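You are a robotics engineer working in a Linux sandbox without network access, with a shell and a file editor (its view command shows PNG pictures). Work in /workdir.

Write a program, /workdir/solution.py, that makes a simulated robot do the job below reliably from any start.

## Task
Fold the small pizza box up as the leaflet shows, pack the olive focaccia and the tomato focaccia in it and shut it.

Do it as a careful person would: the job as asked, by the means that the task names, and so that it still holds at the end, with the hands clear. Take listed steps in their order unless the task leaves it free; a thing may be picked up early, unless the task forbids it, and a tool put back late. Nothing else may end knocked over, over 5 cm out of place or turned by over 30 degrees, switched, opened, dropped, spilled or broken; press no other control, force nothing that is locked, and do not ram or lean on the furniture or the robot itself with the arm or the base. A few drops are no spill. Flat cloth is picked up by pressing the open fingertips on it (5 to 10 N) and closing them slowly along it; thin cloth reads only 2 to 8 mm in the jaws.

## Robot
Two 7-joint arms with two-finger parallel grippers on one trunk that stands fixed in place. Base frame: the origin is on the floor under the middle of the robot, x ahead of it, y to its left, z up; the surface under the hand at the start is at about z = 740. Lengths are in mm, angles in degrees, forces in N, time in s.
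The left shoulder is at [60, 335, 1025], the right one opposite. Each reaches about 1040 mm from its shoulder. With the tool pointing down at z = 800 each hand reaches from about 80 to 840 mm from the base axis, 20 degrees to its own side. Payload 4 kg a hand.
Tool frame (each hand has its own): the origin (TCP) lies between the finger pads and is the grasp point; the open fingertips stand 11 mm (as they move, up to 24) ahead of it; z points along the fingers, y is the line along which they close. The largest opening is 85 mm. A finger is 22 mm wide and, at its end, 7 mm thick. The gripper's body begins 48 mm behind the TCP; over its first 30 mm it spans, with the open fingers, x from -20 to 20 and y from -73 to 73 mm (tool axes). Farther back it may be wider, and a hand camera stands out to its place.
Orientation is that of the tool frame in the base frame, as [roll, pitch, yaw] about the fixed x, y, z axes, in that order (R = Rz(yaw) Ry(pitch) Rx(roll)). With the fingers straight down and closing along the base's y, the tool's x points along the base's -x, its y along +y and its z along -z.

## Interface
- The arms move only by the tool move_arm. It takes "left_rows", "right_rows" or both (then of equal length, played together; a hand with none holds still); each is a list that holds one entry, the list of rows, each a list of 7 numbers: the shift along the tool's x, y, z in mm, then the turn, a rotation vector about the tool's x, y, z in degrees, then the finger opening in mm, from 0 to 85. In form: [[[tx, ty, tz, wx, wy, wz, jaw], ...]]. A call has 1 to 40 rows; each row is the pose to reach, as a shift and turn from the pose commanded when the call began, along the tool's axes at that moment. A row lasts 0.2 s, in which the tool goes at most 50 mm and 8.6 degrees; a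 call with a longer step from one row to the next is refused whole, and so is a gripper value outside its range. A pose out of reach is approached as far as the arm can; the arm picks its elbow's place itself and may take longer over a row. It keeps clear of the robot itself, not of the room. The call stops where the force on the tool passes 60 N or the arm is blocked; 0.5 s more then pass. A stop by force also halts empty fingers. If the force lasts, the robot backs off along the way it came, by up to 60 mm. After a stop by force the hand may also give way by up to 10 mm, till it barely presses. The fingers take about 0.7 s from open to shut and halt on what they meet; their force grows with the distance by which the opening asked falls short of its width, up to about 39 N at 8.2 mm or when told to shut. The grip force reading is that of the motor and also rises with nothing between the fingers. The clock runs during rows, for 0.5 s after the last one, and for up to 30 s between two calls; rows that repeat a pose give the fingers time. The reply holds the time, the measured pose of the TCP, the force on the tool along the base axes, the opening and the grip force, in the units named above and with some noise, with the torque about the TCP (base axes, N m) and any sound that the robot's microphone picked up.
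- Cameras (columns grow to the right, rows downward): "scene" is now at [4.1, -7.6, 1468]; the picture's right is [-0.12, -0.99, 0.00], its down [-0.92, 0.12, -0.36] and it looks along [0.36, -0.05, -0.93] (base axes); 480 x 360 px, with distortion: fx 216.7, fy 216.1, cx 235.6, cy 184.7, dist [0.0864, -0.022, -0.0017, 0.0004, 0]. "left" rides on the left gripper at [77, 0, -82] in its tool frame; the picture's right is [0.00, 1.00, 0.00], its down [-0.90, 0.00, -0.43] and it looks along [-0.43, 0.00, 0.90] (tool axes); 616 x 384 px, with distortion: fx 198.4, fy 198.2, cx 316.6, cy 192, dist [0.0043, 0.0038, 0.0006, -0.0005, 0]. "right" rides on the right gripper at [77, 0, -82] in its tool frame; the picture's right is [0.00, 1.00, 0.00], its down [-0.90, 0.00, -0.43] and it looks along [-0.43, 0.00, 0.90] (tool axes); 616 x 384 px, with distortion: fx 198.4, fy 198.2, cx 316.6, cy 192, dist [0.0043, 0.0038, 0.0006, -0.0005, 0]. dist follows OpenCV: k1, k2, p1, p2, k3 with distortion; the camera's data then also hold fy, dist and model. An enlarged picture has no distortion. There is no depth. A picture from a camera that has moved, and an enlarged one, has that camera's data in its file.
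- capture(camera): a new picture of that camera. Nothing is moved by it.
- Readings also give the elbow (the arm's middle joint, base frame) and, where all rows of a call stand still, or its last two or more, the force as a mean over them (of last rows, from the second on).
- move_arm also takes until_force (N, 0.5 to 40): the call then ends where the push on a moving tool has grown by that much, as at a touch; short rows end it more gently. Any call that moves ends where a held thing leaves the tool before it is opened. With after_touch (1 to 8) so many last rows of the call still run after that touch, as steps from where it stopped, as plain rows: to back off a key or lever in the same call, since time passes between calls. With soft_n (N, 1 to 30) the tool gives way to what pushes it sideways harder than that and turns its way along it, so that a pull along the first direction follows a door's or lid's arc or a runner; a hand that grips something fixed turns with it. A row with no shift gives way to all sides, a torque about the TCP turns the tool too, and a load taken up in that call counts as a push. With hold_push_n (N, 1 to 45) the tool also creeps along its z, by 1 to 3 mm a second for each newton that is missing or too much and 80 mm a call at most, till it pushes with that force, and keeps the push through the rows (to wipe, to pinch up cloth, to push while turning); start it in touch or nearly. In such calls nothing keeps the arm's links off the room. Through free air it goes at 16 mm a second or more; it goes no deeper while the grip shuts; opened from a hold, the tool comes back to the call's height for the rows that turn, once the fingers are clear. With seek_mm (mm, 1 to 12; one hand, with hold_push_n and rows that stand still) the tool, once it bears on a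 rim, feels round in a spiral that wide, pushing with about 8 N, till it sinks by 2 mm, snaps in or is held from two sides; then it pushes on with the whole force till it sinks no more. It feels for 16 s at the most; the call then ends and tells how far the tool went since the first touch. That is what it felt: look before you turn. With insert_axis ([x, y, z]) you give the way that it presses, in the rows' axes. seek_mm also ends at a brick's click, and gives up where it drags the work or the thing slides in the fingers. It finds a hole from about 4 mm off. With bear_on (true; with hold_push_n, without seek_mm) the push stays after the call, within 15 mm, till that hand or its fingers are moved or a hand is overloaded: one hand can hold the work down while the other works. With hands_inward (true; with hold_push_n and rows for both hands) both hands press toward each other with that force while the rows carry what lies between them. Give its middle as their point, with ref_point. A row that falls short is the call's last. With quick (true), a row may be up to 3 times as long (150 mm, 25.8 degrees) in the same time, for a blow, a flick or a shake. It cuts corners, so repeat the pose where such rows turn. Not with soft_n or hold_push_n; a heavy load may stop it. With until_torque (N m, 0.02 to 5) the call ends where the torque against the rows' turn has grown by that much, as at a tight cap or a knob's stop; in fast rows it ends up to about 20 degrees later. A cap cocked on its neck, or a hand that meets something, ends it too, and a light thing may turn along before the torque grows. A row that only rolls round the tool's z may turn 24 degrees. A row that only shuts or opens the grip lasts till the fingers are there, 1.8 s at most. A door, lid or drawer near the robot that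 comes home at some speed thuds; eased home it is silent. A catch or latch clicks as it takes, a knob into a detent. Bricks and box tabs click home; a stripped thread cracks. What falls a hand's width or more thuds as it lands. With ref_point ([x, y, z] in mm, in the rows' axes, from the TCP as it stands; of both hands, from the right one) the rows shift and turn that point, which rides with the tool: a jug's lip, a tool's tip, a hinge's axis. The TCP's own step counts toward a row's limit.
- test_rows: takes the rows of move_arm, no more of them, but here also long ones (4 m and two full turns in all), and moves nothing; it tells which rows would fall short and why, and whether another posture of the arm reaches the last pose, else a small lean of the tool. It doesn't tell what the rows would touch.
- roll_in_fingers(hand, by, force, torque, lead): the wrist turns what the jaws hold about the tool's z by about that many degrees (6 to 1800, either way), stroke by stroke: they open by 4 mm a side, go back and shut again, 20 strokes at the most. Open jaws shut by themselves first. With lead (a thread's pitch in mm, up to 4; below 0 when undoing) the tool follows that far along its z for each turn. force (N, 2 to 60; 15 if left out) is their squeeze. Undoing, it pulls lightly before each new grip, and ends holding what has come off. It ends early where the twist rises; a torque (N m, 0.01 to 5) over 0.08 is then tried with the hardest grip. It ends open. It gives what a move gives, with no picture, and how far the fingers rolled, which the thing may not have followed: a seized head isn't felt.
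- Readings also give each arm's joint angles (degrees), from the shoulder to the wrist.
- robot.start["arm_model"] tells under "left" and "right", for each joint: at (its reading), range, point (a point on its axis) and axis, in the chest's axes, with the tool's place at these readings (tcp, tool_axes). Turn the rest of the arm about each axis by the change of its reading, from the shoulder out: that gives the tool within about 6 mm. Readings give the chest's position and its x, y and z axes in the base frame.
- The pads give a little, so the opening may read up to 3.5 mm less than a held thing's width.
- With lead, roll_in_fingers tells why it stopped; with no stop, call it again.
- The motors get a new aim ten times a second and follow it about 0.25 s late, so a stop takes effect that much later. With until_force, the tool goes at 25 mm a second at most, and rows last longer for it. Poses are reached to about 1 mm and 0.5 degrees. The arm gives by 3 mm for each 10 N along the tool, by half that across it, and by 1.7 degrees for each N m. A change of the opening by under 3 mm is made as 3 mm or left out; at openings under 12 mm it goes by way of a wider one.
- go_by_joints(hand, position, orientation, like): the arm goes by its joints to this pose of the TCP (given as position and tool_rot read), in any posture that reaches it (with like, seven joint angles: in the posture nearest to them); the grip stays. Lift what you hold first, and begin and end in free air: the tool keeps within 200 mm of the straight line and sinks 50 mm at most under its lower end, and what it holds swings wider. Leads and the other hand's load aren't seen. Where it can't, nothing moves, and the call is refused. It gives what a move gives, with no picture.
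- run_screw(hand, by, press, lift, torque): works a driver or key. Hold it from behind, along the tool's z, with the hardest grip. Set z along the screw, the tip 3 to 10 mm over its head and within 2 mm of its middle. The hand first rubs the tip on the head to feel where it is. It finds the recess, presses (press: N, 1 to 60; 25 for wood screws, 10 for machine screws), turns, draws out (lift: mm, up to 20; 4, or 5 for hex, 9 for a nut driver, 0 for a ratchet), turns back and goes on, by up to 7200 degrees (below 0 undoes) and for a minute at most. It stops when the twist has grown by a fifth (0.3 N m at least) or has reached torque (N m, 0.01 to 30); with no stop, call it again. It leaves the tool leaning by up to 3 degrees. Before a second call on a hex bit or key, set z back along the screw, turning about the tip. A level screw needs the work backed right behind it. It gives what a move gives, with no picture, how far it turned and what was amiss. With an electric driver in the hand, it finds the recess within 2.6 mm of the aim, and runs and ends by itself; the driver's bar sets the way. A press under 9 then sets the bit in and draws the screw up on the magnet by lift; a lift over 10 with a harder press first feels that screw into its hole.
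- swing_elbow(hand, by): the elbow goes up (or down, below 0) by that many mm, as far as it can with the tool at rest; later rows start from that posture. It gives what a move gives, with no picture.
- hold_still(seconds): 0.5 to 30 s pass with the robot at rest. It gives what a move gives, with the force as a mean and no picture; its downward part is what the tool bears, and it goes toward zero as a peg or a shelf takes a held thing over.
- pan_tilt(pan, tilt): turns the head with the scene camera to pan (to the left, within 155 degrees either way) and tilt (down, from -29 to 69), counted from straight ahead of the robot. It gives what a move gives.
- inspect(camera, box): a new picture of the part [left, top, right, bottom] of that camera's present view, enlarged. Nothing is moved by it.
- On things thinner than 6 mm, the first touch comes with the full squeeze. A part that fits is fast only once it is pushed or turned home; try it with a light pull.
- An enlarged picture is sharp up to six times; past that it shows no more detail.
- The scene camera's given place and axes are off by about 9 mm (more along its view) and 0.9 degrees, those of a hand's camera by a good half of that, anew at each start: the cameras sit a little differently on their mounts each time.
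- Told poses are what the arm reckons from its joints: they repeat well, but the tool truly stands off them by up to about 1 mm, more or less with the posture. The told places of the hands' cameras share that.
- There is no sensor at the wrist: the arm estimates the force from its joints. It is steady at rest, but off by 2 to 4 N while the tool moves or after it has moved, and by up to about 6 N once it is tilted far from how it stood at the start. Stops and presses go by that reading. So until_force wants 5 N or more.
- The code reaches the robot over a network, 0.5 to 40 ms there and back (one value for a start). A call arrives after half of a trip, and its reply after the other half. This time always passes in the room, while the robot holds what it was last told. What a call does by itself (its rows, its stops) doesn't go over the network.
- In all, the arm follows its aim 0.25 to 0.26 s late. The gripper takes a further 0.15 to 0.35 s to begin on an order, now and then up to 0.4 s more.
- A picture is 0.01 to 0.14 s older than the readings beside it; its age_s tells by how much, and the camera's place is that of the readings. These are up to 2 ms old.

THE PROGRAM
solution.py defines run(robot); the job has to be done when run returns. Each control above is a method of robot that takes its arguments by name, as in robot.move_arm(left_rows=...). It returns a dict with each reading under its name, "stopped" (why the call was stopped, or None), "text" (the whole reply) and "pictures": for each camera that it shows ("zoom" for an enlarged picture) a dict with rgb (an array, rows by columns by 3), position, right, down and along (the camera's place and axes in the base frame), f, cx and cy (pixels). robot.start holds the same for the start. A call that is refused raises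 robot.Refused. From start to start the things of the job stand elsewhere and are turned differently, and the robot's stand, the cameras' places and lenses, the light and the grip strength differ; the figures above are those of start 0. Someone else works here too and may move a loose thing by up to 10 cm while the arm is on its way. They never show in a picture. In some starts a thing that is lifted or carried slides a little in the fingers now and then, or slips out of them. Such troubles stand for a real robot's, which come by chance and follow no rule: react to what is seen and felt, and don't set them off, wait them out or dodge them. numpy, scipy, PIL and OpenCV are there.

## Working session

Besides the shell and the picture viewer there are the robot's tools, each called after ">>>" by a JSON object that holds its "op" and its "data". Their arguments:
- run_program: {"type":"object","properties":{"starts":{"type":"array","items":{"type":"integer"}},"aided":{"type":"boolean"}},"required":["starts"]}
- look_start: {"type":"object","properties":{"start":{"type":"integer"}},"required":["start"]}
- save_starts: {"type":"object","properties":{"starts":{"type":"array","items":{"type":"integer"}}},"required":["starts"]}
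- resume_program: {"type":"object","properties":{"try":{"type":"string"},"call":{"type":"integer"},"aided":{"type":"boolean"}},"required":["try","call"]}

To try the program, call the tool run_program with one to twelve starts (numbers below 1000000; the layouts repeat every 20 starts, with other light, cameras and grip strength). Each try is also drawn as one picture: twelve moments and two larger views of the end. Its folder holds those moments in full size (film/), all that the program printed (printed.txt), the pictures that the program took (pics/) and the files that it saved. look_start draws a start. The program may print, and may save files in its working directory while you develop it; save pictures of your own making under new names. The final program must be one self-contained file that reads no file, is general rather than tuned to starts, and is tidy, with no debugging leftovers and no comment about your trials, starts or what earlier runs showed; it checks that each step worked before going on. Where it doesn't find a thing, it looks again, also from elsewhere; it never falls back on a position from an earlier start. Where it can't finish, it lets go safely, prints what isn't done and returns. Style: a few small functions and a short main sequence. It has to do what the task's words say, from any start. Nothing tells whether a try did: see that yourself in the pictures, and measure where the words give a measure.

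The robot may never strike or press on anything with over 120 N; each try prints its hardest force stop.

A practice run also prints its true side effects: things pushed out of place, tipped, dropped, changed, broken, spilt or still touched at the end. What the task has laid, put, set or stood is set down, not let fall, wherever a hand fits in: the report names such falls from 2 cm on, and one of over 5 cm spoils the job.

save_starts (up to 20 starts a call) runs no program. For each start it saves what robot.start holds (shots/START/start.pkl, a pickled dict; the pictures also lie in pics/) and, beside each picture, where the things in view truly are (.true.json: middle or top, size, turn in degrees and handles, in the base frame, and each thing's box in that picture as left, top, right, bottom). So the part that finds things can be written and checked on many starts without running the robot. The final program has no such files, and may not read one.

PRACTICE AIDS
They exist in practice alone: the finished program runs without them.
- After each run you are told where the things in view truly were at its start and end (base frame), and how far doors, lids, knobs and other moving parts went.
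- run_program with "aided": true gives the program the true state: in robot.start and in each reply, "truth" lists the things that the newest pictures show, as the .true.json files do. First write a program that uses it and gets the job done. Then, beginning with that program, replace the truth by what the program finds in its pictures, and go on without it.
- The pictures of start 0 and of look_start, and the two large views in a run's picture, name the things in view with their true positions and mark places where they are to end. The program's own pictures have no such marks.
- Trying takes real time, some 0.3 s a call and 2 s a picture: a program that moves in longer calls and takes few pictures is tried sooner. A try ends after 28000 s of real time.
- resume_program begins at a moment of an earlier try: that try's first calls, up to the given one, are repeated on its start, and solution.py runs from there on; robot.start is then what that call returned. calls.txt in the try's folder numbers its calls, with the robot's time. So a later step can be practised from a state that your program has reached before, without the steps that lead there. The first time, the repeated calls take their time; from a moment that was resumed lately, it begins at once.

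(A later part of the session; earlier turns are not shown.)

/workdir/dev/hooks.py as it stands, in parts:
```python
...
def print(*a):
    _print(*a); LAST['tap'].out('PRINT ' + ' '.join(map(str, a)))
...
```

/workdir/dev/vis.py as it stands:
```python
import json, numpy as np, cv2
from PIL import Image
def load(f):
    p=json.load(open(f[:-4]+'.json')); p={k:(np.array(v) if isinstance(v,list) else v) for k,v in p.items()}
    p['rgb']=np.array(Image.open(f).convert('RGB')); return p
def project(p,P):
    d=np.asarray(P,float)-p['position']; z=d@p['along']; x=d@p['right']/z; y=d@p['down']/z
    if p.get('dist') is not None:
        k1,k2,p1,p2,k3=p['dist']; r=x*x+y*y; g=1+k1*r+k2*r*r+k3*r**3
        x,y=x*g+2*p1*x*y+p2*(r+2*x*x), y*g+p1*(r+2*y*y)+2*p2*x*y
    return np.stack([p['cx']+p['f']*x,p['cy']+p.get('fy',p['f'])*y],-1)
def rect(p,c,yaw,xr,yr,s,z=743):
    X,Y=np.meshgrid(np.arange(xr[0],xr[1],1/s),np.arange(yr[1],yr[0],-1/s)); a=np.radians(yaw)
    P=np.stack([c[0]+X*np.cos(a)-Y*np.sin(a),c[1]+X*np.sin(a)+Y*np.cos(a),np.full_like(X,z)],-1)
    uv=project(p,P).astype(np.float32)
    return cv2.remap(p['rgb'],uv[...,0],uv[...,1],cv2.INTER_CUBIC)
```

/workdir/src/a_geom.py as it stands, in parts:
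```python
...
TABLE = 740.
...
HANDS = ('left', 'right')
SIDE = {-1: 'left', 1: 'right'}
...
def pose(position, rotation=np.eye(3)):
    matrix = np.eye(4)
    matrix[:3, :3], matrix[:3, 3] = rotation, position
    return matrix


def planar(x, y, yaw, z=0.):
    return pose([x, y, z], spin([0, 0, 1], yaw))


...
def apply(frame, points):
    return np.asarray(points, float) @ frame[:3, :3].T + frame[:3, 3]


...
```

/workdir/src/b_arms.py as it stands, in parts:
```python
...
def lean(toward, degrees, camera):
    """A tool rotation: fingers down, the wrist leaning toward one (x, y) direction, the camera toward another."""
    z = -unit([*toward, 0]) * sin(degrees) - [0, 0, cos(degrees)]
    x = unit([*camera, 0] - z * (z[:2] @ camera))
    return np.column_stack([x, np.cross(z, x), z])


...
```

```bash
cd /workdir; cat dev/build.sh dev/hooks.py dev/log.sh dev/off.py dev/x1.py; ls dev runs
```

```text
#!/bin/bash
# dev/build.sh [extra.py]   env: STOP=step  R="rundir:call rundir:call"  FINAL=1
cd /workdir
cat src/*.py > solution.py
if [ -z "$FINAL" ]; then
python3 - "$R" "$STOP" >> solution.py <<'Q'
import sys,glob,base64,zlib,pickle,numpy as np
print(f'STOP = {sys.argv[2]!r}')
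states=[pickle.load(open('/workdir/runs/{}/state_{}.pkl'.format(*r.split(':')),'rb')) for r in sys.argv[1].split()]
for d in states:
    if d['room']: d['room']['distance']=np.minimum(d['room']['distance'],200).astype(np.uint8).astype(np.float32)
print(f'import pickle, zlib, base64\nRESUMES = pickle.loads(zlib.decompress(base64.b64decode({base64.b64encode(zlib.compress(pickle.dumps(states)))!r})))')
Q
cat dev/hooks.py "$@" >> solution.py
fi
python3 -m py_compile solution.py && wc -l solution.py


# ======================= DEV HOOKS
import sys, time, pickle, base64, traceback
class Tap:
    def __init__(s, robot):
        s.robot, s.start, s.Refused, s.n, s.truth, s.said, s.t, s.job = robot, robot.start, robot.Refused, 0, {}, {}, 0, None
        s.sw = [99, 99]; s.f = open('log.txt', 'w'); s.note(robot.start)
    def note(s, r):
        for t in r.get('truth') or []: s.truth[t['name'].replace('small pizza box ', '')] = t
        s.t = r.get('time_s', s.t)
    def out(s, text): s.f.write(text.replace(', ', ',') + '\n'); s.f.flush()
    def changes(s):
        now = {}
        for n, t in sorted(s.truth.items()):
            if 'now' in t: now[short(n)] = round(t['now'])
            elif 'centre' in t and 'shirt' not in n:
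                now[n.replace('small pizza ', '').replace('pizza box ', '').replace('focaccia', '').strip()[:5]] = (*[round(v) for v in t['centre']], round(t['yaw']), *([t['tilt']] if t.get('tilt') else []))
        old, s.said = s.said, now
        return ' '.join(f'{k}={v}' for k, v in now.items() if old.get(k, 0) != v)
    def __getattr__(s, name):
        def call(**kw):
            s.n += 1
            r = getattr(s.robot, name)(**kw); s.note(r)
            if name in ('move_arm', 'hold_still', 'swing_elbow', 'go_by_joints'):
                f = sys._getframe(1)
                while f.f_code.co_name in ('send', 'go', 'move', 'wait', 'send_logged'): f = f.f_back
                line = f'{s.n} {f.f_code.co_name}:{f.f_lineno} ' + s.changes()
                sw = [swivel(r, h) for h in HANDS]
                if np.abs(np.subtract(sw, s.sw)).max() > 7: line += f' E{sw}'; s.sw = sw
                for h in HANDS:
                    F = np.array(r[h + '_contact_force'])
                    if np.abs(F).max() > 2.5: line += f' |{h[0]}F{F.round().astype(int).tolist()}'
                    if r[h + '_grasp_force'] > 1 and r[h + '_opening'] > 2: line += f" |{h[0]}G{r[h + '_opening']:.1f}/{r[h + '_grasp_force']:.0f}"
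                extra = [l[:150] for l in r['text'].split('\n') if l and not l.startswith(('time_s', 'left_', 'right_', 'chest', 'head pan', 'left joints allow', 'right joints allow')) and 'cx and cy' not in l]
                s.out(line + (' TEXT ' + ' / '.join(extra) if extra else ''))
            return r
        return call
def swivel(r, h):
    R = Rotation.from_euler('xyz', r[h + '_tool_rot'], degrees=True).as_matrix()
    a = unit(np.array(r[h + '_position']) - 310 * R[:, 2] - SHOULDER[h]); e = np.array(r[h + '_elbow']) - SHOULDER[h]
    out = unit(np.cross([0, 0, 1], a)) * (1 if h == 'left' else -1)
    return round(np.degrees(np.arctan2(e @ out, e @ unit([0, 0, 1] - a * a[2]))))
def short(n): return ''.join(w[0] for w in n.split()).upper()
def report(job, tag):
    tap = job.robot; t = tap.truth.get('small pizza box')
    line = f'{tap.n} == {tag} t={tap.t:.0f} box={place_of(job.box).round(1).tolist()}'
    if t and tap.start.get('truth'):
        e = place_of(np.linalg.inv(planar(*t['centre'][:2], t['yaw'])) @ job.box)
        line += f' err={e.round(1).tolist()} ' + ' '.join(f"{short(n)}={v}/{tap.truth[n]['now']:.0f}" for n, v in job.folds.items() if n in tap.truth and abs(v - tap.truth[n]['now']) > 3)
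    else: line += ' ' + ' '.join(f'{short(n)}={v}' for n, v in job.folds.items())
    tap.out(line + f' share={LAST.get("share", 0):.2f}')
    state = {k: v for k, v in vars(job).items() if k not in ('robot', 'arms', 'room')}
    pickle.dump({'n': tap.n, 'state': state, 'goal': job.arms.goal, 'room': job.room and vars(job.room)}, open(f'state_{tap.n}.pkl', 'wb'))
LAST = {}
def wrap(name, after):
    fn = globals()[name]
    def w(*a, **k):
        r = fn(*a, **k); after(r, *a); return r
    w.__name__ = name; globals()[name] = w
wrap('fit_box', lambda r, *a: LAST.update(share=r[1]))
wrap('find_blank', lambda r, job: report(job, 'blank'))
wrap('survey', lambda r, job: job.robot.out(f"survey edge={place_of(job.room.edge).round().tolist()} leaflet={None if job.room.leaflet is None else place_of(job.room.leaflet @ pose([210, 0, 0])).round().tolist()} true={[place_of(planar(*t['centre'][:2], t['yaw']) @ pose([210, -96.5, 0])).round().tolist() for n, t in job.robot.truth.items() if 'leaflet' in n]}"))
wrap('drag_blank', lambda r, job, place: job.robot.out(f'wanted {place.round().tolist()}'))
wrap('find_focaccias', lambda r, *a: LAST['tap'].out(f"{LAST['tap'].n} foc {[place_of(f).round(1).tolist() for f in r]}"))
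_look = Job.look
def look(job, *a, **k):
    try: _look(job, *a, **k)
    finally: report(job, 'look')
Job.look = look
_insist = insist
def insist(job, step, *a, **k):
    job.robot.out(f'{job.robot.n} ## {step.__name__} {a}')
    if step.__name__ == STOP: raise Snag('dev stop')
    return _insist(job, step, *a, **k)
_print = print
def print(*a):
    _print(*a); LAST['tap'].out('PRINT ' + ' '.join(map(str, a)))
def restore(robot):
    robot.start = {**robot.robot.hold_still(seconds=.5), 'truth': True}
    RESUME = min(RESUMES, key=lambda d: np.linalg.norm(d['goal']['left'][0][:3, 3] - robot.start['left_position']))
    robot.n = RESUME['n'] + 1
    for h in HANDS: robot.note(robot.robot.capture(camera=h)); robot.n += 1
    job = Job(robot); vars(job).update(RESUME['state']); job.arms.goal = RESUME['goal']
    job.room = Room.__new__(Room); vars(job.room).update(RESUME['room'] or {})
    return job
_run = run
def run(robot):
    LAST['tap'] = tap = Tap(robot)
    try:
        if 'main' in globals(): main(restore(tap) if RESUMES else Job(tap))
        else: _run(tap)
    except Exception:
        tap.out(traceback.format_exc()); _print(traceback.format_exc()[-300:])
#!/bin/bash
# dev/log.sh RUN_start FROM_PATTERN NLINES
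grep -A ${3:-40} -m1 -- "$2" /workdir/runs/$1/log.txt | sed 's/ |[lr]G[0-9./]*\( |\|$\)/\1/g; s/hand out of reach,approached as far as the arm can: row [0-9]*//; s/; the commanded pose is now the measured one//; s/views_from_above/look/; s/(1 is at the shoulder)//' | grep -vE '^[0-9]+ [a-z_]+:[0-9]+ *$' | cut -c1-${4:-170}
import sys,glob,pickle,json,time; sys.path.insert(0,'/workdir/dev')
from vis import load
from lay import truth
exec(''.join(open(f).read() for f in sorted(glob.glob('/workdir/src/*.py'))))
np.set_printoptions(precision=1,suppress=True,linewidth=200)
def state(run,n=None):
    fs=sorted(glob.glob(f'/workdir/runs/{run}/state_*.pkl'),key=lambda f:int(f.split('_')[-1][:-4]))
    return pickle.load(open(fs[0] if n is None else f'/workdir/runs/{run}/state_{n}.pkl','rb'))
def pics(run,cam=''): return sorted(glob.glob(f'/workdir/runs/{run}/pics/*{cam}.png'))
def view(run,f): return View(load(f),state(run)['state']['mounts'][f[:-4].split('_')[-1]])
def main(job):
    a = job.arms; t = job.robot
    def say(tag): t.out(f"   {tag} t={t.t:.0f} sw={[swivel(a.state, h) for h in HANDS]} {[np.round(a.state[h + '_joint angles']).astype(int).tolist() for h in HANDS]}")
    say('start'); a.unwind(); say('unwound')
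    job.box = planar(500, 150, -90, TABLE)
    def look():
        ways = {}
        for s, hand in SIDE.items():
            camera = np.array([0, s]); spot = apply(job.box, [0, 70, 223]) + [0, -s * 110, 0] - np.array([*camera, 0]) * 35
            ways[hand] = [(pose(spot, lean(-camera, 25, camera)), 85)]
        a.go(ways); say('look')
    def side(s):
        a.go({OTHER[SIDE[s]]: [holder(job, [-s, 0], 22, [-s, 0], 70, 5 * s, 0)(60)], SIDE[s]: [holder(job, [s, 0], 5, [0, 1], 50, 122 * s, 0)(60)]}); say(f'side {s}')
    look(); side(1); look(); side(-1); look(); side(1); a.wait(3); say('waited')
    for h in HANDS: a.state = t.swing_elbow(hand=h, by=150); say('swung ' + h)
    a.state = t.swing_elbow(hand='left', by=-30); say('down left')
    look(); side(1); look()
    T = a.goal['left'][0]
    for like in ([-20, 30, -60, 80, 30, 80, 60], [-30, 40, -80, 80, 40, 80, 60]):
        a.state = t.go_by_joints(hand='left', position=T[:3, 3].tolist(), orientation=Rotation.from_matrix(T[:3, :3]).as_euler('xyz', degrees=True).tolist(), like=like); say('joints')
    side(1); look(); side(-1); look()
dev:
build.sh
e1.py
e10.py
e11.py
e12.py
e13.py
e2.py
e3.py
e4.py
e5.py
e6.py
e7.py
e8.py
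e9.py
hooks.py
lay.py
lib.py
lid.py
lid_040.py
lid_old.py
log.sh
m1.py
m2.py
m3.py
m4.py
m5.py
m6.py
mk.sh
mont.py
off.py
p.sh
steps.py
t1.py
t2.py
t3.py
vis.py
x1.py

runs:
002_start15
003_start15
004_start8
005_start4
006_start8
007_start8
008_start8
009_start8
010_start8
011_start8
012_start8
013_start8
014_start8
015_start8
016_start8
017_start8
018_start8
019_start8
020_start8
021_start8
022_start8
023_start8
024_start8
025_start8
026_start8
027_start8
028_start8
029_start8
030_start8
031_start8
032_start8
033_start8
034_start8
035_start8
036_start8
037_start8
038_start8
039_start0
039_start3
039_start8
040_start8
041_start18
042_start13
042_start3
042_start8
042_start9
043_start1
043_start15
043_start18
043_start3
043_start8
043_start9
044_start8
```

```bash
cd /workdir; grep -v "^[0-9]" runs/044_start8/log.txt | cut -c1-200; cat dev/t3.py; python3 - <<'Q'
import pickle,numpy as np
np.set_printoptions(precision=2,suppress=True,linewidth=200)
s=pickle.load(open('shots/8/start.pkl','rb'))
for h in ('left','right'):
    m=s['arm_model'][h]
    for k,v in m.items(): print(h,k,np.array(v).round(2).tolist())
Q
```

```text
   start t=0 sw=[14,28] [[-7,22,-29,85,11,76,157],[-14,32,-50,85,25,75,142]]
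   unwound t=2 sw=[-30,-20] [[52,27,61,87,-24,80,70],[43,27,42,87,-18,73,60]]
   look t=4 sw=[-18,-13] [[7,36,30,82,-41,80,122],[33,38,21,74,-40,67,88]]
   side 1 t=11 sw=[-40,-34] [[43,50,56,107,-70,69,-42],[61,52,45,83,-45,61,-5]]
   look t=17 sw=[-17,-13] [[7,35,29,82,-41,79,122],[33,38,20,74,-40,67,88]]
   side -1 t=22 sw=[-35,-37] [[38,44,53,107,-49,56,40],[63,57,46,79,-68,61,-88]]
   look t=28 sw=[-18,-14] [[7,35,30,82,-41,80,122],[34,38,22,74,-41,67,89]]
   side 1 t=34 sw=[-40,-34] [[43,50,56,107,-70,69,-43],[61,52,46,83,-45,62,-4]]
   waited t=37 sw=[-40,-34] [[43,50,56,107,-70,69,-42],[61,52,46,83,-45,62,-4]]
   swung left t=39 sw=[-13,-34] [[23,39,22,106,-52,48,-55],[61,52,46,83,-45,62,-4]]
   swung right t=41 sw=[-13,-12] [[23,39,22,106,-52,48,-55],[46,46,18,82,-22,52,-21]]
   down left t=42 sw=[-31,-12] [[38,45,46,107,-65,61,-46],[46,46,18,82,-22,52,-21]]
   look t=48 sw=[-10,11] [[-1,34,17,81,-34,76,117],[13,39,-16,73,-15,59,72]]
   side 1 t=54 sw=[-30,-10] [[37,45,46,107,-65,61,-46],[46,46,16,83,-20,51,-22]]
   look t=60 sw=[-9,12] [[-1,34,16,81,-34,76,117],[13,39,-16,74,-15,58,72]]
   joints t=64 sw=[42,12] [[-40,46,-58,80,14,68,79],[13,39,-16,74,-15,58,72]]
   joints t=65 sw=[55,12] [[-44,53,-72,80,27,72,69],[13,39,-16,74,-15,58,72]]
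   side 1 t=71 sw=[12,-10] [[-3,40,-17,105,-19,34,-84],[45,46,15,82,-20,52,-23]]
   look t=76 sw=[55,12] [[-44,53,-72,79,26,72,69],[12,39,-17,74,-14,58,71]]
   side -1 t=82 sw=[20,-17] [[-17,39,-31,104,21,42,-24],[52,51,23,78,-49,49,-97]]
   look t=88 sw=[56,12] [[-44,54,-72,79,28,72,68],[13,39,-16,73,-14,59,72]]
import sys,pickle,time; sys.path.insert(0,'/workdir/dev')
from lay import truth
exec(''.join(open(f'/workdir/src/{f}.py').read() for f in ('a_geom','b_arms','c_vision','d_plan')))
np.set_printoptions(precision=0,suppress=True,linewidth=200)
def flat(cam,t):
    P=[]
    for s,h in SIDE.items():
        P+=[(h,tips_at(BASE,lean([s,0],5,[0,1]),50,[s*122,0,0])),(h,tips_at(BASE,lean([s,0],24,[0,1]),50,[s*45,0,15])),(h,tips_at(BASE,lean([s,0],22,[s,0]),70,[-s*5,0,0]))]
        P+=[(h,tips_at(BASE,lean([s,0],t,[s*cam[0],cam[1]]),0,[s*120,e*112,17])) for e in (-1,1)]
    return P+[('right',tips_at(BASE,lean([0,-1],5,[-1,0]),50,[0,-170,0])),('right',tips_at(BASE,lean([0,-1],33,[-1,0]),85,[0,-45,60]))]
def tray():
    P=[]
    for s,h in SIDE.items():
        P+=[(h,tips_at(BASE,lean([s,0],5,[0,1]),50,[s*109,222,0])),(h,tips_at(BASE,lean([s,0],24,[0,1]),50,[s*45,222,15])),(h,tips_at(BASE,lean([s,0],22,[s,0]),70,[s*10,222,0]))]
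    return P+[('left',tips_at(BASE,lean([0,1],5,[-1,0]),50,[0,309,0])),('left',tips_at(BASE,lean([-1,0],15,[-1,0]),80,[-10,284,14])),('right',tips_at(BASE,lean([0,-1],6,[0,-1]),30,[0,-114,85]))]
for n in range(20):
    s=pickle.load(open(f'/workdir/shots/{n}/start.pkl','rb')); d=truth(n); t0=time.time()
    V={c:View(p) for c,p in s['pictures'].items()}
    t=d['small pizza box']; B=planar(*t['centre'][:2],t['yaw'],TABLE)
    B,k=fit_box(list(V.values()),B,{},[[v] for v in V.values()])
    edge=find_table_edge(V['scene'])
    L=find_leaflet(V['left'],edge)
    if L is None: L=find_leaflet(V['scene'],edge)
    R=Room(V['scene'],edge,L,slabs(B,{}))
    out=f'{n} {place_of(edge)[::2]} {None if L is None else place_of(L@pose([210,0,0]))}'
    for cam,tt in (((0,1),30),((0,1),5),((1,0),3)):
        w=({},flat(cam,tt),[(0,-190,0)]); g=R.best_place(B,*w); m=R.margins(g[None],*w)[:,0]; out+=f' |{g} {m.min():.0f}#{m.argmin()}'
    b=B; k=0; worst=99
    while np.abs(place_of(b)-g).max()>1 and k<8:
        p=R.next_place(b,{},g); worst=min(worst,R.clearance(carried(np.linspace(place_of(b),p,10)[1:],footprint({}))).min()); b=planar(*p,TABLE); k+=1
    F={'left side':90,'right side':90,'front wall':90,'wall top':90,'inner wall':90,**{f'{a} {e} ear':90 for a in HANDS for e in ('front','back')}}
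    w=(F,tray(),[(0,-100,0)]); g=R.best_place(b,*w); m=R.margins(g[None],*w)[:,0]
    print(out,f'strokes {k} {worst:.0f} tray {g} {m.min():.0f}#{m.argmin()}',f'{time.time()-t0:.0f}s')
left at [-6.85, 22.48, -29.36, 84.8, 11.14, 75.57, 156.57]
left range [[-175.0, 175.0], [-126.0, 126.0], [-175.0, 175.0], [2.0, 145.0], [-175.0, 175.0], [-117.0, 117.0], [-175.0, 175.0]]
left point [[60.0, 330.0, -128.4], [59.4, 335.3, 0.0], [138.5, 351.3, 194.4], [216.1, 355.0, 390.0], [399.2, 268.9, 339.5], [493.3, 228.0, 313.2], [493.4, 227.7, 145.8]]
left axis [[0.0, 0.0, -1.0], [-0.12, 0.99, 0.0], [0.38, 0.05, 0.92], [0.35, 0.92, -0.19], [0.89, -0.38, -0.25], [0.4, 0.92, -0.0], [0.0, -0.0, -1.0]]Traceback (most recent call last):
  File "<stdin>", line 6, in <module>
numpy._core._exceptions._UFuncOutputCastingError: Cannot cast ufunc 'multiply' output from dtype('float64') to dtype('bool') with casting rule 'same_kind'
```

```bash
cd /workdir; cat > dev/kin.py <<'Q'
import pickle,numpy as np
from scipy.optimize import least_squares
from scipy.spatial.transform import Rotation as Rot
_s=pickle.load(open('/workdir/shots/8/start.pkl','rb'))
CH=np.array([0,0,1024.6])
def fk(h,q,m=None):
    m=m or _s['arm_model'][h]
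    T=np.eye(4); pts=[]
    for i in range(7):
        p=np.array(m['point'][i]); a=np.array(m['axis'][i]); a=a/np.linalg.norm(a)
        pts.append(T[:3,:3]@p+T[:3,3]+CH)
        R=Rot.from_rotvec(a*np.radians(q[i]-m['at'][i])).as_matrix()
        S=np.eye(4); S[:3,:3]=R; S[:3,3]=p-R@p; T=T@S
    E=np.eye(4); E[:3,:3]=np.array(m['tool_axes']).T; E[:3,3]=m['tcp']
    T=T@E; T[:3,3]+=CH
    return T,np.array(pts)
SH={'left':np.array([60,335,1025.]),'right':np.array([60,-335,1025.])}
def un(v): return v/np.linalg.norm(v)
def swiv(h,T,el):
    a=un(T[:3,3]-310*T[:3,2]-SH[h]); e=el-SH[h]
    out=un(np.cross([0,0,1],a))*(1 if h=='left' else -1)
    return np.degrees(np.arctan2(e@out,e@un(np.array([0,0,1])-a*a[2])))
def ik(h,T,sw,q0):
    def r(q):
        F,p=fk(h,q)
        return np.r_[F[:3,3]-T[:3,3],5*Rot.from_matrix(F[:3,:3].T@T[:3,:3]).as_rotvec(degrees=True),3*(swiv(h,F,p[3])-sw)]
    f=least_squares(r,q0); return f.x,f.cost
Q
python3 - <<'Q'
exec(open('dev/off.py').read()); from kin import *
import kin
for h in ('left','right'):
    m=kin._s['arm_model'][h]; print(list(m.keys())); print(np.array(m['axis']),m['at'],m['tool_axes'])
    T,p=fk(h,m['at']); print(T,p[3],kin._s[h+'_position'],kin._s[h+'_elbow'])
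box=planar(500,150,-90,TABLE)
for s,h in SIDE.items():
    camera=np.array([0,s]); spot=apply(box,[0,70,223])+[0,-s*110,0]-np.array([*camera,0])*35
    T=pose(spot,lean(-camera,25,camera))
    for sw in (0,20,40,55,70):
        print(h,sw,*ik(h,T,sw,[-44,53,-72,80,27,72,69] if h=='left' else [13,39,-16,73,-15,59,72]))
    T=pose([430,-s*180,1080],lean([1,0],0,[1,0]))
    for sw in (0,20,40,55,70):
        print('  ahead',h,sw,*ik(h,T,sw,[-10,30,-30,80,10,72,0]))
for n in range(20):
    s=pickle.load(open(f'shots/{n}/start.pkl','rb'))
    print(n,[ (np.round(s[h+'_position']).tolist(),np.round(s[h+'_joint angles']).astype(int).tolist()) for h in HANDS])
Q
```

```text
['at', 'range', 'point', 'axis', 'slides', 'tcp', 'tool_axes']
[[ 0.   0.  -1. ]
 [-0.1  1.   0. ]
 [ 0.4  0.   0.9]
 [ 0.3  0.9 -0.2]
 [ 0.9 -0.4 -0.2]
 [ 0.4  0.9 -0. ]
 [ 0.  -0.  -1. ]] [-6.85, 22.48, -29.36, 84.8, 11.14, 75.57, 156.57] [[-1.0, -0.0004, -0.0011], [-0.0004, 1.0, -0.0007], [0.0011, -0.0007, -1.0]]
[[  -1.    -0.     0.   493.6]
 [  -0.     1.    -0.   227.6]
 [  -0.    -0.    -1.  1028.3]
 [   0.     0.     0.     1. ]] [ 216.1  355.  1414.6] [493.7, 227.6, 1028.4] [216.2, 355.1, 1415.1]
['at', 'range', 'point', 'axis', 'slides', 'tcp', 'tool_axes']
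[[ 0.   0.   1. ]
 [ 0.2  1.   0. ]
 [-0.5  0.1 -0.8]
 [-0.5  0.8  0.4]
 [-0.8 -0.6  0.3]
 [-0.6  0.8  0. ]
 [ 0.   0.   1. ]] [-14.27, 31.87, -49.86, 84.96, 24.75, 74.7, 142.15] [[-1.0, -0.0006, 0.0004], [-0.0006, 1.0, -0.0003], [-0.0004, -0.0003, -1.0]]
[[  -1.    -0.    -0.   505.4]
 [  -0.     1.    -0.  -199.8]
 [   0.    -0.    -1.   994.5]
 [   0.     0.     0.     1. ]] [ 269.4 -391.1 1384.5] [505.2, -199.9, 994.7] [269.0, -391.1, 1385.1]
left 0 [-10.   33.6   1.3  81.1 -26.6  72.4 110.9] 4.1241277977019804e-26
left 20 [-28.1  37.3 -30.3  80.2  -7.7  68.   96. ] 4.699466696044682e-25
left 40 [-39.7  45.4 -56.   79.7  12.2  68.4  80.2] 1.8669115197556286e-22
left 55 [-44.   53.  -71.5  79.5  26.4  71.8  69.1] 1.842985531865206e-26
left 70 [-45.6  61.2 -85.1  79.4  39.5  77.6  59.4] 6.787577925937866e-24
  ahead left 0 [ 23.2  12.1   1.7  86.4  -0.4  81.5 -21.5] 3.4422673314491457e-26
  ahead left 20 [-15.6  18.9 -52.4  85.1  14.9  83.3 -36.9] 3.1767665049497266e-25
  ahead left 40 [-26.1  29.8 -78.6  84.8  29.2  88.9 -51.4] 1.6658490376144206e-24
  ahead left 55 [-26.8  38.5 -91.5  84.8  38.6  95.  -61.1] 4.335295020349337e-26
  ahead left 70 [ -24.7   46.9 -102.4   84.8   47.   102.6  -70. ] 1.1391533646800416e-25
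right 0 [ 22.4  37.5   1.4  73.9 -27.5  61.9  80.3] 7.781916429696321e-22
right 20 [  7.   40.7 -27.9  73.1  -5.1  58.   65.2] 1.2105598720299558e-25
right 40 [ -3.5  47.9 -52.9  72.5  18.2  59.4  49.5] 4.640477030036597e-26
right 55 [ -7.9  54.8 -68.7  72.3  34.5  63.7  39. ] 1.2779080994279013e-25
right 70 [ -9.7  62.2 -82.8  72.2  49.   70.3  30.6] 3.10923699718891e-19
  ahead right 0 [ 23.2  12.1   1.7  86.4  -0.3  81.5 -21.5] 7.833887797807387e-26
  ahead right 20 [-15.6  18.9 -52.4  85.1  15.   83.3 -37. ] 8.012399244108893e-25
  ahead right 40 [-26.1  29.8 -78.5  84.8  29.2  88.8 -51.4] 6.78943746564877e-24
  ahead right 55 [-26.8  38.5 -91.5  84.8  38.6  95.  -61.2] 4.082870283203432e-26
  ahead right 70 [ -24.7   46.9 -102.4   84.9   47.   102.6  -70. ] 2.4147278660900987e-26
0 [([425.0, 174.0, 1082.0], [-1, 14, -31, 86, 7, 82, 150]), ([423.0, -182.0, 1063.0], [-19, 19, -56, 89, 16, 80, 141])]
1 [([492.0, 231.0, 1034.0], [-6, 22, -27, 84, 10, 76, 158]), ([488.0, -240.0, 1034.0], [-27, 31, -63, 85, 27, 81, 143])]
2 [([468.0, 276.0, 1015.0], [-33, 27, -60, 92, 24, 75, 149]), ([502.0, -209.0, 1059.0], [-16, 28, -52, 78, 22, 84, 146])]
3 [([508.0, 372.0, 1004.0], [20, 24, 37, 89, -15, 73, -160]), ([453.0, -78.0, 1060.0], [22, 23, -16, 76, 6, 82, 142])]
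4 [([490.0, 236.0, 1036.0], [-14, 23, -39, 84, 14, 77, 154]), ([438.0, -137.0, 1069.0], [-2, 20, -41, 83, 13, 82, 140])]
5 [([506.0, 199.0, 1033.0], [-7, 26, -37, 80, 16, 79, 150]), ([495.0, -225.0, 1061.0], [-24, 31, -64, 79, 28, 86, 142])]
6 [([494.0, 568.0, 1022.0], [-7, 29, 37, 77, -17, 79, -137]), ([376.0, -19.0, 1070.0], [44, 18, 0, 80, 0, 82, 136])]
7 [([470.0, 273.0, 1011.0], [-36, 33, -71, 92, 32, 78, 141]), ([523.0, -147.0, 1019.0], [0, 32, -38, 75, 19, 79, 143])]
8 [([494.0, 228.0, 1028.0], [-7, 22, -29, 85, 11, 76, 157]), ([505.0, -200.0, 995.0], [-14, 32, -50, 85, 25, 75, 142])]
9 [([510.0, 385.0, 1040.0], [35, 32, 70, 84, -30, 85, -145]), ([442.0, -127.0, 1048.0], [2, 21, -37, 84, 13, 78, 140])]
10 [([419.0, 190.0, 1072.0], [-3, 13, -30, 89, 6, 80, 152]), ([494.0, -227.0, 1056.0], [-24, 31, -64, 80, 28, 86, 142])]
11 [([511.0, 362.0, 996.0], [35, 31, 63, 90, -28, 76, -149]), ([523.0, -148.0, 982.0], [0, 33, -36, 80, 20, 74, 142])]
12 [([501.0, 212.0, 1012.0], [-15, 29, -47, 84, 21, 76, 146]), ([482.0, -251.0, 1011.0], [-25, 27, -54, 90, 22, 75, 148])]
13 [([498.0, 219.0, 1011.0], [-26, 38, -71, 85, 36, 82, 134]), ([511.0, -184.0, 996.0], [-11, 33, -48, 83, 24, 76, 141])]
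14 [([477.0, 262.0, 1004.0], [-33, 33, -68, 92, 31, 77, 141]), ([444.0, -122.0, 1074.0], [8, 20, -30, 80, 10, 83, 143])]
15 [([531.0, 114.0, 1010.0], [8, 33, -29, 72, 16, 79, 144]), ([492.0, -391.0, 1050.0], [36, 28, 70, 86, -26, 84, -145])]
16 [([503.0, 521.0, 1053.0], [0, 26, 38, 76, -16, 83, -143]), ([376.0, -10.0, 1052.0], [44, 20, -2, 82, 1, 79, 134])]
17 [([488.0, 239.0, 989.0], [-14, 25, -38, 91, 16, 69, 153]), ([498.0, -217.0, 991.0], [-18, 31, -52, 88, 25, 73, 143])]
18 [([442.0, 318.0, 1082.0], [126, -42, 77, 91, 41, 98, 134]), ([450.0, -93.0, 1076.0], [16, 22, -23, 76, 8, 84, 142])]
19 [([502.0, 374.0, 1031.0], [17, 21, 34, 86, -12, 76, -163]), ([444.0, -120.0, 1056.0], [4, 22, -36, 82, 13, 80, 140])]
```

```bash
cd /workdir; dev/log.sh 043_start3 "## fold_front" 40 150; echo; dev/log.sh 043_start18 "## fold_front" 40 150; echo; dev/log.sh 043_start15 "## fold_front" 40 150
```

```text
95 ## fold_front ()
97 press:272 box=(443,177,741,-89) |lF[-2,2,21]
98 press:274  |lF[2,3,29]
99 curl_front:759  |lF[2,2,29] |rF[1,0,7]
100 curl_front:759  |lF[3,2,29] |rF[-13,1,8]
101 curl_front:759 IW=24 box=(444,177,741,-89) WT=19 |lF[3,2,29] |rF[-11,-1,6]
102 curl_front:759 IW=7 WT=5 |lF[3,2,29]
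103 curl_front:759 IW=43 WT=22 |lF[3,2,29] |rF[-6,-1,2]
104 curl_front:759 FW=8 IW=85 |lF[3,2,29] |rF[-5,0,2]
105 curl_front:759 FW=0 IW=57 WT=11 |lF[3,2,29]
106 curl_front:759 FW=1 IW=105 WT=22 |lF[4,2,29] |rF[-15,-1,3]
107 curl_front:759 FW=0 IW=142 LFE=81 RFE=80 WT=20 |lF[3,2,29] |rF[-5,1,3]
108 curl_front:759 IW=71 LFE=72 RFE=73 WT=9 |lF[4,2,29]
109 raise_front:769  |lF[3,2,29]
110 raise_front:770  |lF[4,2,29] |rF[-12,-3,2]
111 raise_front:772 FW=44 LFE=73 WT=11 |lF[4,2,29] |rF[-11,-2,4]
112 raise_front:772 FW=86 IW=66 LFE=94 LS=73 RFE=93 RS=73 WT=8 |lF[4,2,28] |rF[-3,0,1]
113 lock_front:782 IW=67 LFE=92 LS=74 RFE=92 RS=74 |lF[4,2,29]
114 lock_front:782 FW=88 IW=74 LFE=95 LS=75 RFE=94 RS=75 WT=7 |lF[4,2,28] |rF[4,-4,15]
115 lock_front:782 FW=91 IW=79 LFE=100 LS=76 RFE=99 RS=76 WT=6 |lF[4,2,29] |rF[5,-4,24]
116 lock_front:782 FW=93 IW=84 LFE=103 LS=79 RFE=102 RS=79 WT=8 |lF[4,2,28] |rF[4,-9,36]
117 lock_front:785 FW=92 IW=88 LFE=102 LS=81 RS=80 WT=9 |lF[6,2,27] |rF[3,-11,49]
118 lock_front:785 FW=82 IW=94 LFE=88 LS=83 RFE=88 RS=83 WT=17 |lF[4,2,28] |rF[3,-9,48]
119 lock_front:785 IW=95 WT=18 |lF[4,2,28] |rF[0,-11,51]
120 lock_front:785 FW=84 IW=79 LFE=89 LS=88 RFE=89 RS=88 box=(443,177,741,-89) WT=55 |lF[-1,0,6] |rF[1,0,5] TEXT stopped in row 2 (right hand): the he
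121 lock_front:785 FW=87 IW=92 LS=89 RS=89 WT=61 |lF[0,2,36] |rF[16,1,26]
122 lock_front:785 FW=90 IW=113 LFE=90 RFE=90 box=(441,177,741,-89) WT=65 |lF[-2,2,36] |rF[18,2,14]
123 lock_front:785 IW=108 box=(440,177,741,-89) WT=66 |lF[-3,2,37] |rF[19,2,10]
124 lock_front:785 IW=112 WT=67 |lF[-3,2,38] |rF[18,3,10]
125 lock_front:785 IW=110 WT=68 |lF[-3,2,38] |rF[16,0,13]
126 lock_front:786 FW=50 IW=72 LFE=80 LS=80 RFE=80 RS=81 WT=37 |lF[-3,2,38]
127 seat_front:791 FW=51 IW=73 LFE=81 LS=81 RFE=81 |lF[-2,2,37] |rF[-1,-2,10]
128 seat_front:792 FW=53 IW=86 LFE=88 LS=90 RFE=88 RS=90 WT=36 |lF[-2,2,37] |rF[0,-8,30]
129 seat_front:793 FW=51 IW=81 LFE=84 LS=86 RFE=84 RS=86 |lF[-3,2,38]
130 look:591 FW=50 IW=72 LFE=79 LS=80 RFE=80 RS=81 box=(439,177,742,-89) TEXT stopped in row 3 (left hand): the held thing left the tool
133 == look t=257 box=[434.4,171.9,-88.1] err=[5.1,-4.7,0.9] RS=88/81 LS=74/80 RFE=90/80 LFE=90/79 LBE=76/72 WT=90/36 IW=90/72 FW=44/50 share=0.67
135 press:272 box=(439,177,741,-89) |lF[-2,1,22]
136 press:274  |lF[0,3,33]

84 ## fold_front ()
85 hold_down:610  |lF[-1,0,4]
86 press:272 box=(435,210,741,-93) |lF[0,4,23]
87 press:274  |lF[3,3,31]
88 curl_front:759  |lF[3,3,31] |rF[-1,-3,8]
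89 curl_front:759  |lF[3,3,30] |rF[-13,2,7]
90 curl_front:759 IW=22 box=(436,210,741,-93) WT=20 |lF[4,3,30] |rF[-13,0,5]
91 curl_front:759 IW=6 WT=5 |lF[4,3,30]
92 curl_front:759 IW=27 WT=37 |lF[4,3,30] |rF[-6,0,1]
93 curl_front:759 FW=6 IW=25 WT=78 |lF[4,3,30] |rF[-3,1,2]
94 curl_front:759 FW=2 IW=14 WT=49 |lF[4,3,30]
95 curl_front:759 FW=4 IW=15 WT=80 |lF[4,3,30] |rF[-13,0,1]
96 curl_front:759 FW=0 LFE=86 RFE=86 box=(437,210,741,-94) WT=130 |lF[5,2,29] |rF[-7,2,1]
97 curl_front:759 IW=11 LFE=73 RFE=72 WT=64 |lF[5,2,29]
98 raise_front:769  |lF[4,2,30]
99 raise_front:770 WT=73 |lF[5,2,29] |rF[-4,2,0]
100 raise_front:772 FW=42 |lF[5,2,30] |rF[-6,1,1]
101 raise_front:772 FW=88 IW=10 LFE=106 LS=74 RFE=107 RS=73 WT=56 |lF[5,2,29] |rF[-5,-2,3]
102 lock_front:782 FW=87 LS=73 RFE=104 RS=74 |lF[5,2,29]
103 lock_front:782 FW=82 IW=15 LS=82 RS=82 WT=74 |lF[5,2,29] |rF[-1,0,5]
104 lock_front:782 FW=79 IW=23 LFE=97 LS=91 RFE=94 RS=91 box=(437,210,742,-94) WT=87 |lF[0,0,5] |rG35.2/8 TEXT stopped in row 3 (right hand): the held
105 lock_front:782 FW=80 IW=24 LFE=95 RFE=93 box=(437,210,741,-94) |lF[1,2,33] |rF[0,-2,10]
106 lock_front:782 FW=82 IW=51 LFE=94 LS=92 RFE=89 RS=90 WT=74 |lF[1,2,34] |rF[-2,-6,16]
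107 lock_front:785 FW=89 IW=62 LFE=90 LS=90 RFE=90 box=(436,210,741,-94) WT=96 |lF[-1,2,7] |rG30.0/2 TEXT stopped in row 4 (right hand): the held thin
108 lock_front:785  |lF[3,-1,32] |rF[1,3,0]
109 lock_front:785 FW=90 IW=73 LS=89 RS=89 WT=88 |lF[2,-1,32] |rF[3,1,-1]
110 lock_front:785 IW=107 WT=68 |lF[3,-1,32] |rF[1,-3,-1]
111 lock_front:785 IW=109 LS=88 RS=88 WT=72 |lF[2,-1,32] |rF[0,-3,-1]
112 lock_front:785 IW=108 |lF[2,-1,32] |rG9.2/29
113 lock_front:785 WT=70 |lF[2,-1,32] |rF[4,0,-3]
114 lock_front:785 IW=106 WT=74 |lF[2,-1,32] |rG9.2/29
115 lock_front:785 WT=75 |lF[2,-1,32] |rF[-1,-6,13]
116 lock_front:786 IW=98 LS=89 RS=89 WT=81 |lF[2,-1,32] |lG54.5/14 TEXT heard: click,click
117 seat_front:791  |lF[2,-1,32]
118 seat_front:792 IW=90 LFE=91 RFE=91 WT=89 |lF[3,0,31] |rF[-4,-8,26]
119 seat_front:793 FW=89 LFE=90 RFE=90 |lF[2,-1,32]
120 look:591 box=(436,210,742,-94) TEXT stopped in row 2 (left hand): the held thing left the tool
121 look:591  |lF[-1,-3,0]
123 == look t=241 box=[434.5,210.2,-93.7] err=[-0.1,-1.5,0.3] RBE=76/72 LBE=76/72 share=0.97
survey edge=[220.0,0.0,0.0] leaflet=[653.0,373.0,-81.0] true=[[637.0,364.0,-83.0]]

77 ## fold_front ()
79 press:272 box=(501,31,741,-93) |lF[-4,3,18]
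80 press:274  |lF[-2,3,32]
81 curl_front:759  |lF[-2,3,32] |rF[1,0,7]
82 curl_front:759  |lF[0,3,31] |rF[-15,1,9]
83 curl_front:759 IW=24 box=(503,30,741,-93) WT=17 |lF[3,2,30] |rF[-13,-1,6]
84 curl_front:759 IW=7 WT=3 |lF[3,2,30]
85 curl_front:759 IW=45 WT=19 |lF[3,2,30] |rF[-6,-1,3]
86 curl_front:759 FW=2 IW=53 WT=18 |lF[3,2,30] |rF[-5,1,3] |rG51.1/2 TEXT right  (row 3: the arm would meet the other arm; short by 4.0 mm and 0.0 deg
PRINT fold_front: right  (row 3: the arm would meet the other arm; short by 4.0 mm and 0.0 degrees)
87 look:591 FW=0 IW=24 LFE=73 box=(537,28,742,-93) WT=6 |lF[-2,0,3] TEXT stopped in row 3 (left hand): the held thing left the tool
90 == look t=188 box=[538.1,28.9,-93.3] err=[-1.0,1.0,-0.3] LFE=66/73 LBE=76/72 share=0.86
92 press:272 box=(537,28,741,-93) |lF[-4,2,20]
93 press:274  |lF[0,3,27]
94 curl_front:759 IW=17 WT=0 |lF[0,3,27] |rF[-1,0,10]
95 curl_front:759 WT=4 |lF[0,3,27] |rF[-11,-1,9]
96 curl_front:759 FW=6 IW=40 WT=13 |lF[0,3,27] |rF[-4,1,-1]
97 curl_front:759 FW=0 IW=20 WT=2 |lF[0,3,27] |rF[0,-1,3]
98 curl_front:759 FW=8 IW=45 box=(537,28,741,-94) WT=15 |lF[0,3,27] |rG50.8/1
99 curl_front:759 IW=47 WT=16 |lF[0,3,27] |rG50.8/2 TEXT right  (row 2: the arm would meet the other arm; short by 5.0 mm and 0.0 degrees)
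PRINT fold_front: right  (row 2: the arm would meet the other arm; short by 5.0 mm and 0.0 degrees)
100 look:591 FW=0 IW=24 RFE=71 box=(570,27,742,-93) WT=6 TEXT stopped in row 3 (left hand): the held thing left the tool
103 == look t=211 box=[571.6,28.0,-93.2] err=[-1.1,1.5,-0.2] LFE=66/73 LBE=76/72 share=0.86
104 hold_down:610  |lF[0,0,3]
105 press:272 box=(570,27,741,-93) |lF[-3,1,18]
106 press:274  |lF[1,1,27]
107 curl_front:759 IW=18 WT=1 |lF[1,1,27] |rF[-2,-1,8]
108 curl_front:759 WT=4 |lF[1,1,26] |rF[-10,-1,10]
109 curl_front:759 FW=7 IW=40 WT=13 |lF[1,1,27] |rG50.8/2
110 curl_front:759 FW=0 IW=21 WT=3 |lF[1,1,27] |rF[-1,1,3]
111 curl_front:759 FW=6 IW=42 WT=13 |lF[1,1,27] |rF[-4,-2,2] |rG50.8/2 TEXT right  (row 13: the arm would meet the other arm; short by 7.0 mm and 0.0 
PRINT fold_front: right  (row 13: the arm would meet the other arm; short by 7.0 mm and 0.0 degrees)
112 look:591 FW=0 IW=24 box=(594,27,742,-94) WT=6 TEXT stopped in row 3 (left hand): the held thing left the tool
115 == look t=234 box=[595.6,28.0,-93.3] err=[-1.2,1.5,0.7] LFE=66/73 LBE=76/72 share=0.85
PRINT Not done: fold_front did not work
```

```bash
cd /workdir; for r in 043_start3 043_start15 043_start18 043_start1 043_start9 042_start13; do echo $r; grep -E "wanted|== (look|blank)|board=|survey" runs/$r/log.txt | sed '/RS=/q' | cut -c1-130 | sed 's/share.*//; s/|[lr]F.*//' | head -14; done
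```

```text
043_start3
1 unwind:207 board=(356,-92,744,68) olive=(340,-131,758,66) leafl=(740,555,873,-97) box=(376,197,741,-10) tomat=(371,-53,758,70)
10 == blank t=13 box=[375.9,197.1,-9.7] err=[-0.1,0.1,0.3]  
survey edge=[220.0,0.0,0.0] leaflet=[619.0,365.0,-99.0] true=[[619.0,358.0,-97.0]]
wanted [325.0,196.0,-46.0]
17 == look t=23 box=[361.3,183.4,-34.4] err=[-0.2,-0.9,-0.4]  
wanted [311.0,201.0,-70.0]
21 views_from_above:591 board=(341,-106,744,77)
23 == look t=32 box=[331.3,189.2,-64.6] err=[-0.4,-0.5,-0.6]  
wanted [308.0,171.0,-71.0]
29 == look t=40 box=[311.7,169.9,-70.5] err=[0.0,-0.4,-0.5]  
wanted [444.0,176.0,-90.0]
35 == look t=50 box=[443.7,176.9,-89.2] err=[0.1,0.7,-0.2]  
51 == look t=86 box=[444.2,178.5,-88.9] err=[0.5,0.2,0.1]  
67 == look t=122 box=[444.2,176.7,-89.1] err=[0.3,1.2,-0.1]  
043_start15
4 views_from_above:591 board=(439,-236,744,-18) 
10 == blank t=11 box=[499.8,71.1,-122.3] err=[-1.3,0.1,-0.3]  
survey edge=[274.0,0.0,0.0] leaflet=[567.0,290.0,-93.0] true=[]
wanted [500.0,24.0,-90.0]
17 == look t=22 box=[500.0,30.4,-93.2] err=[-1.5,0.9,-0.2]  
33 == look t=56 box=[500.6,32.8,-92.8] err=[-0.9,1.6,0.2]  
49 == look t=92 box=[500.8,32.5,-93.2] err=[-1.6,1.7,-0.2]  
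63 == look t=126 box=[502.4,33.1,-93.3] err=[-2.2,1.3,-0.3]  
77 == look t=159 box=[502.2,32.2,-93.2] err=[-1.2,1.1,-0.2] LFE=66/74 LBE=76/72 
90 == look t=188 box=[538.1,28.9,-93.3] err=[-1.0,1.0,-0.3] LFE=66/73 LBE=76/72 
103 == look t=211 box=[571.6,28.0,-93.2] err=[-1.1,1.5,-0.2] LFE=66/73 LBE=76/72 
115 == look t=234 box=[595.6,28.0,-93.3] err=[-1.2,1.5,0.7] LFE=66/73 LBE=76/72 
043_start18
1 unwind:207 board=(390,-202,744,56) olive=(366,-237,758,54) box=(391,228,741,-137) tomat=(413,-167,758,58)
11 == blank t=18 box=[390.5,227.6,-136.6] err=[0.7,-0.0,0.4]  
survey edge=[220.0,0.0,0.0] leaflet=[653.0,373.0,-81.0] true=[]
wanted [432.0,212.0,-101.0]
18 == look t=30 box=[420.4,212.9,-104.3] err=[-0.0,0.4,-0.3]  
wanted [444.0,208.0,-90.0]
24 == look t=37 box=[435.9,209.5,-93.9] err=[-0.4,-0.1,0.1]  
40 == look t=73 box=[436.2,211.6,-93.5] err=[0.4,0.2,-0.5]  
56 == look t=109 box=[435.9,210.5,-93.7] err=[-0.5,-0.1,0.3]  
70 == look t=142 box=[435.5,210.8,-93.7] err=[0.2,0.6,0.3] RBE=76/72 
84 == look t=175 box=[435.5,210.2,-93.6] err=[-0.2,0.5,-0.6] RBE=76/72 LFE=66/73 LBE=76/72 
123 == look t=241 box=[434.5,210.2,-93.7] err=[-0.1,-1.5,0.3] RBE=76/72 LBE=76/72 
survey edge=[220.0,0.0,0.0] leaflet=[653.0,373.0,-81.0] true=[[637.0,364.0,-83.0]]
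131 == look t=254 box=[419.6,183.1,-90.2] err=[-0.1,-1.4,-0.2] RBE=76/72 LBE=76/72 
043_start1
1 unwind:207 board=(579,-184,744,-161) olive=(619,-170,758,-163) box=(502,124,741,-93) tomat=(540,-198,758,-159)
10 == blank t=11 box=[502.3,123.9,-93.3] err=[0.1,0.3,-0.3]  
survey edge=[324.0,0.0,0.0] leaflet=[582.0,337.0,-105.0] true=[]
wanted [532.0,88.0,-102.0]
17 == look t=20 box=[530.4,88.3,-101.5] err=[0.6,0.5,0.5]  
33 == look t=55 box=[531.5,90.9,-101.1] err=[0.0,0.5,-0.1]  
49 == look t=91 box=[531.2,91.1,-101.2] err=[-0.1,0.2,-0.2]  
60 == look t=119 box=[530.5,90.5,-101.1] err=[0.4,0.6,-0.1]  
71 == look t=143 box=[530.3,91.0,-101.0] err=[1.0,0.5,-0.0]  
82 == look t=168 box=[530.0,91.7,-101.0] err=[0.3,0.1,-0.0]  
043_start9
1 unwind:207 board=(596,-28,744,76) olive=(586,-69,758,74) leafl=(751,602,873,-85) box=(505,229,741,-94) tomat=(606,13,758,78)
10 == blank t=11 box=[505.5,229.0,-94.0] err=[-0.0,0.5,-0.0]  
survey edge=[320.0,0.0,0.0] leaflet=[686.0,395.0,-84.0] true=[[673.0,384.0,-85.0]]
wanted [532.0,240.0,-94.0]
17 == look t=20 box=[532.2,239.6,-94.0] err=[0.4,0.3,-0.0]  
33 == look t=54 box=[532.9,240.9,-93.5] err=[1.1,-0.1,0.5]  
49 == look t=89 box=[531.9,240.4,-93.5] err=[0.6,-0.1,0.5]  
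59 == look t=113 box=[531.4,239.8,-93.5] err=[6.2,0.7,-0.5]  
042_start13
3 views_from_above:575 board=(421,-184,744,-67) olive=(405,-146,758,-69) box=(436,177,741,20) tomat=(438,-223,758,-65)
10 == blank t=12 box=[434.8,176.7,19.6] err=[-1.3,0.1,-0.4]  
survey edge=[272.0,0.0,0.0] leaflet=[777.0,214.0,-87.0] true=[]
wanted [435.0,146.0,-20.0]
17 == look t=21 box=[447.2,142.0,-9.1] err=[-0.8,-0.1,-0.1]  
wanted [435.0,118.0,-49.0]
23 == look t=30 box=[447.2,112.1,-39.0] err=[-0.7,-0.5,-0.0]  
wanted [429.0,115.0,-79.0]
29 == look t=39 box=[435.7,109.3,-72.2] err=[-0.3,-0.2,-0.2]  
wanted [456.0,75.0,-83.0]
35 == look t=47 box=[457.0,73.7,-81.1] err=[0.3,-0.0,-0.1]  
wanted [516.0,80.0,-94.0]
41 == look t=56 box=[516.1,80.7,-91.2] err=[0.3,0.1,-0.2]  
wanted [516.0,80.0,-94.0]
```

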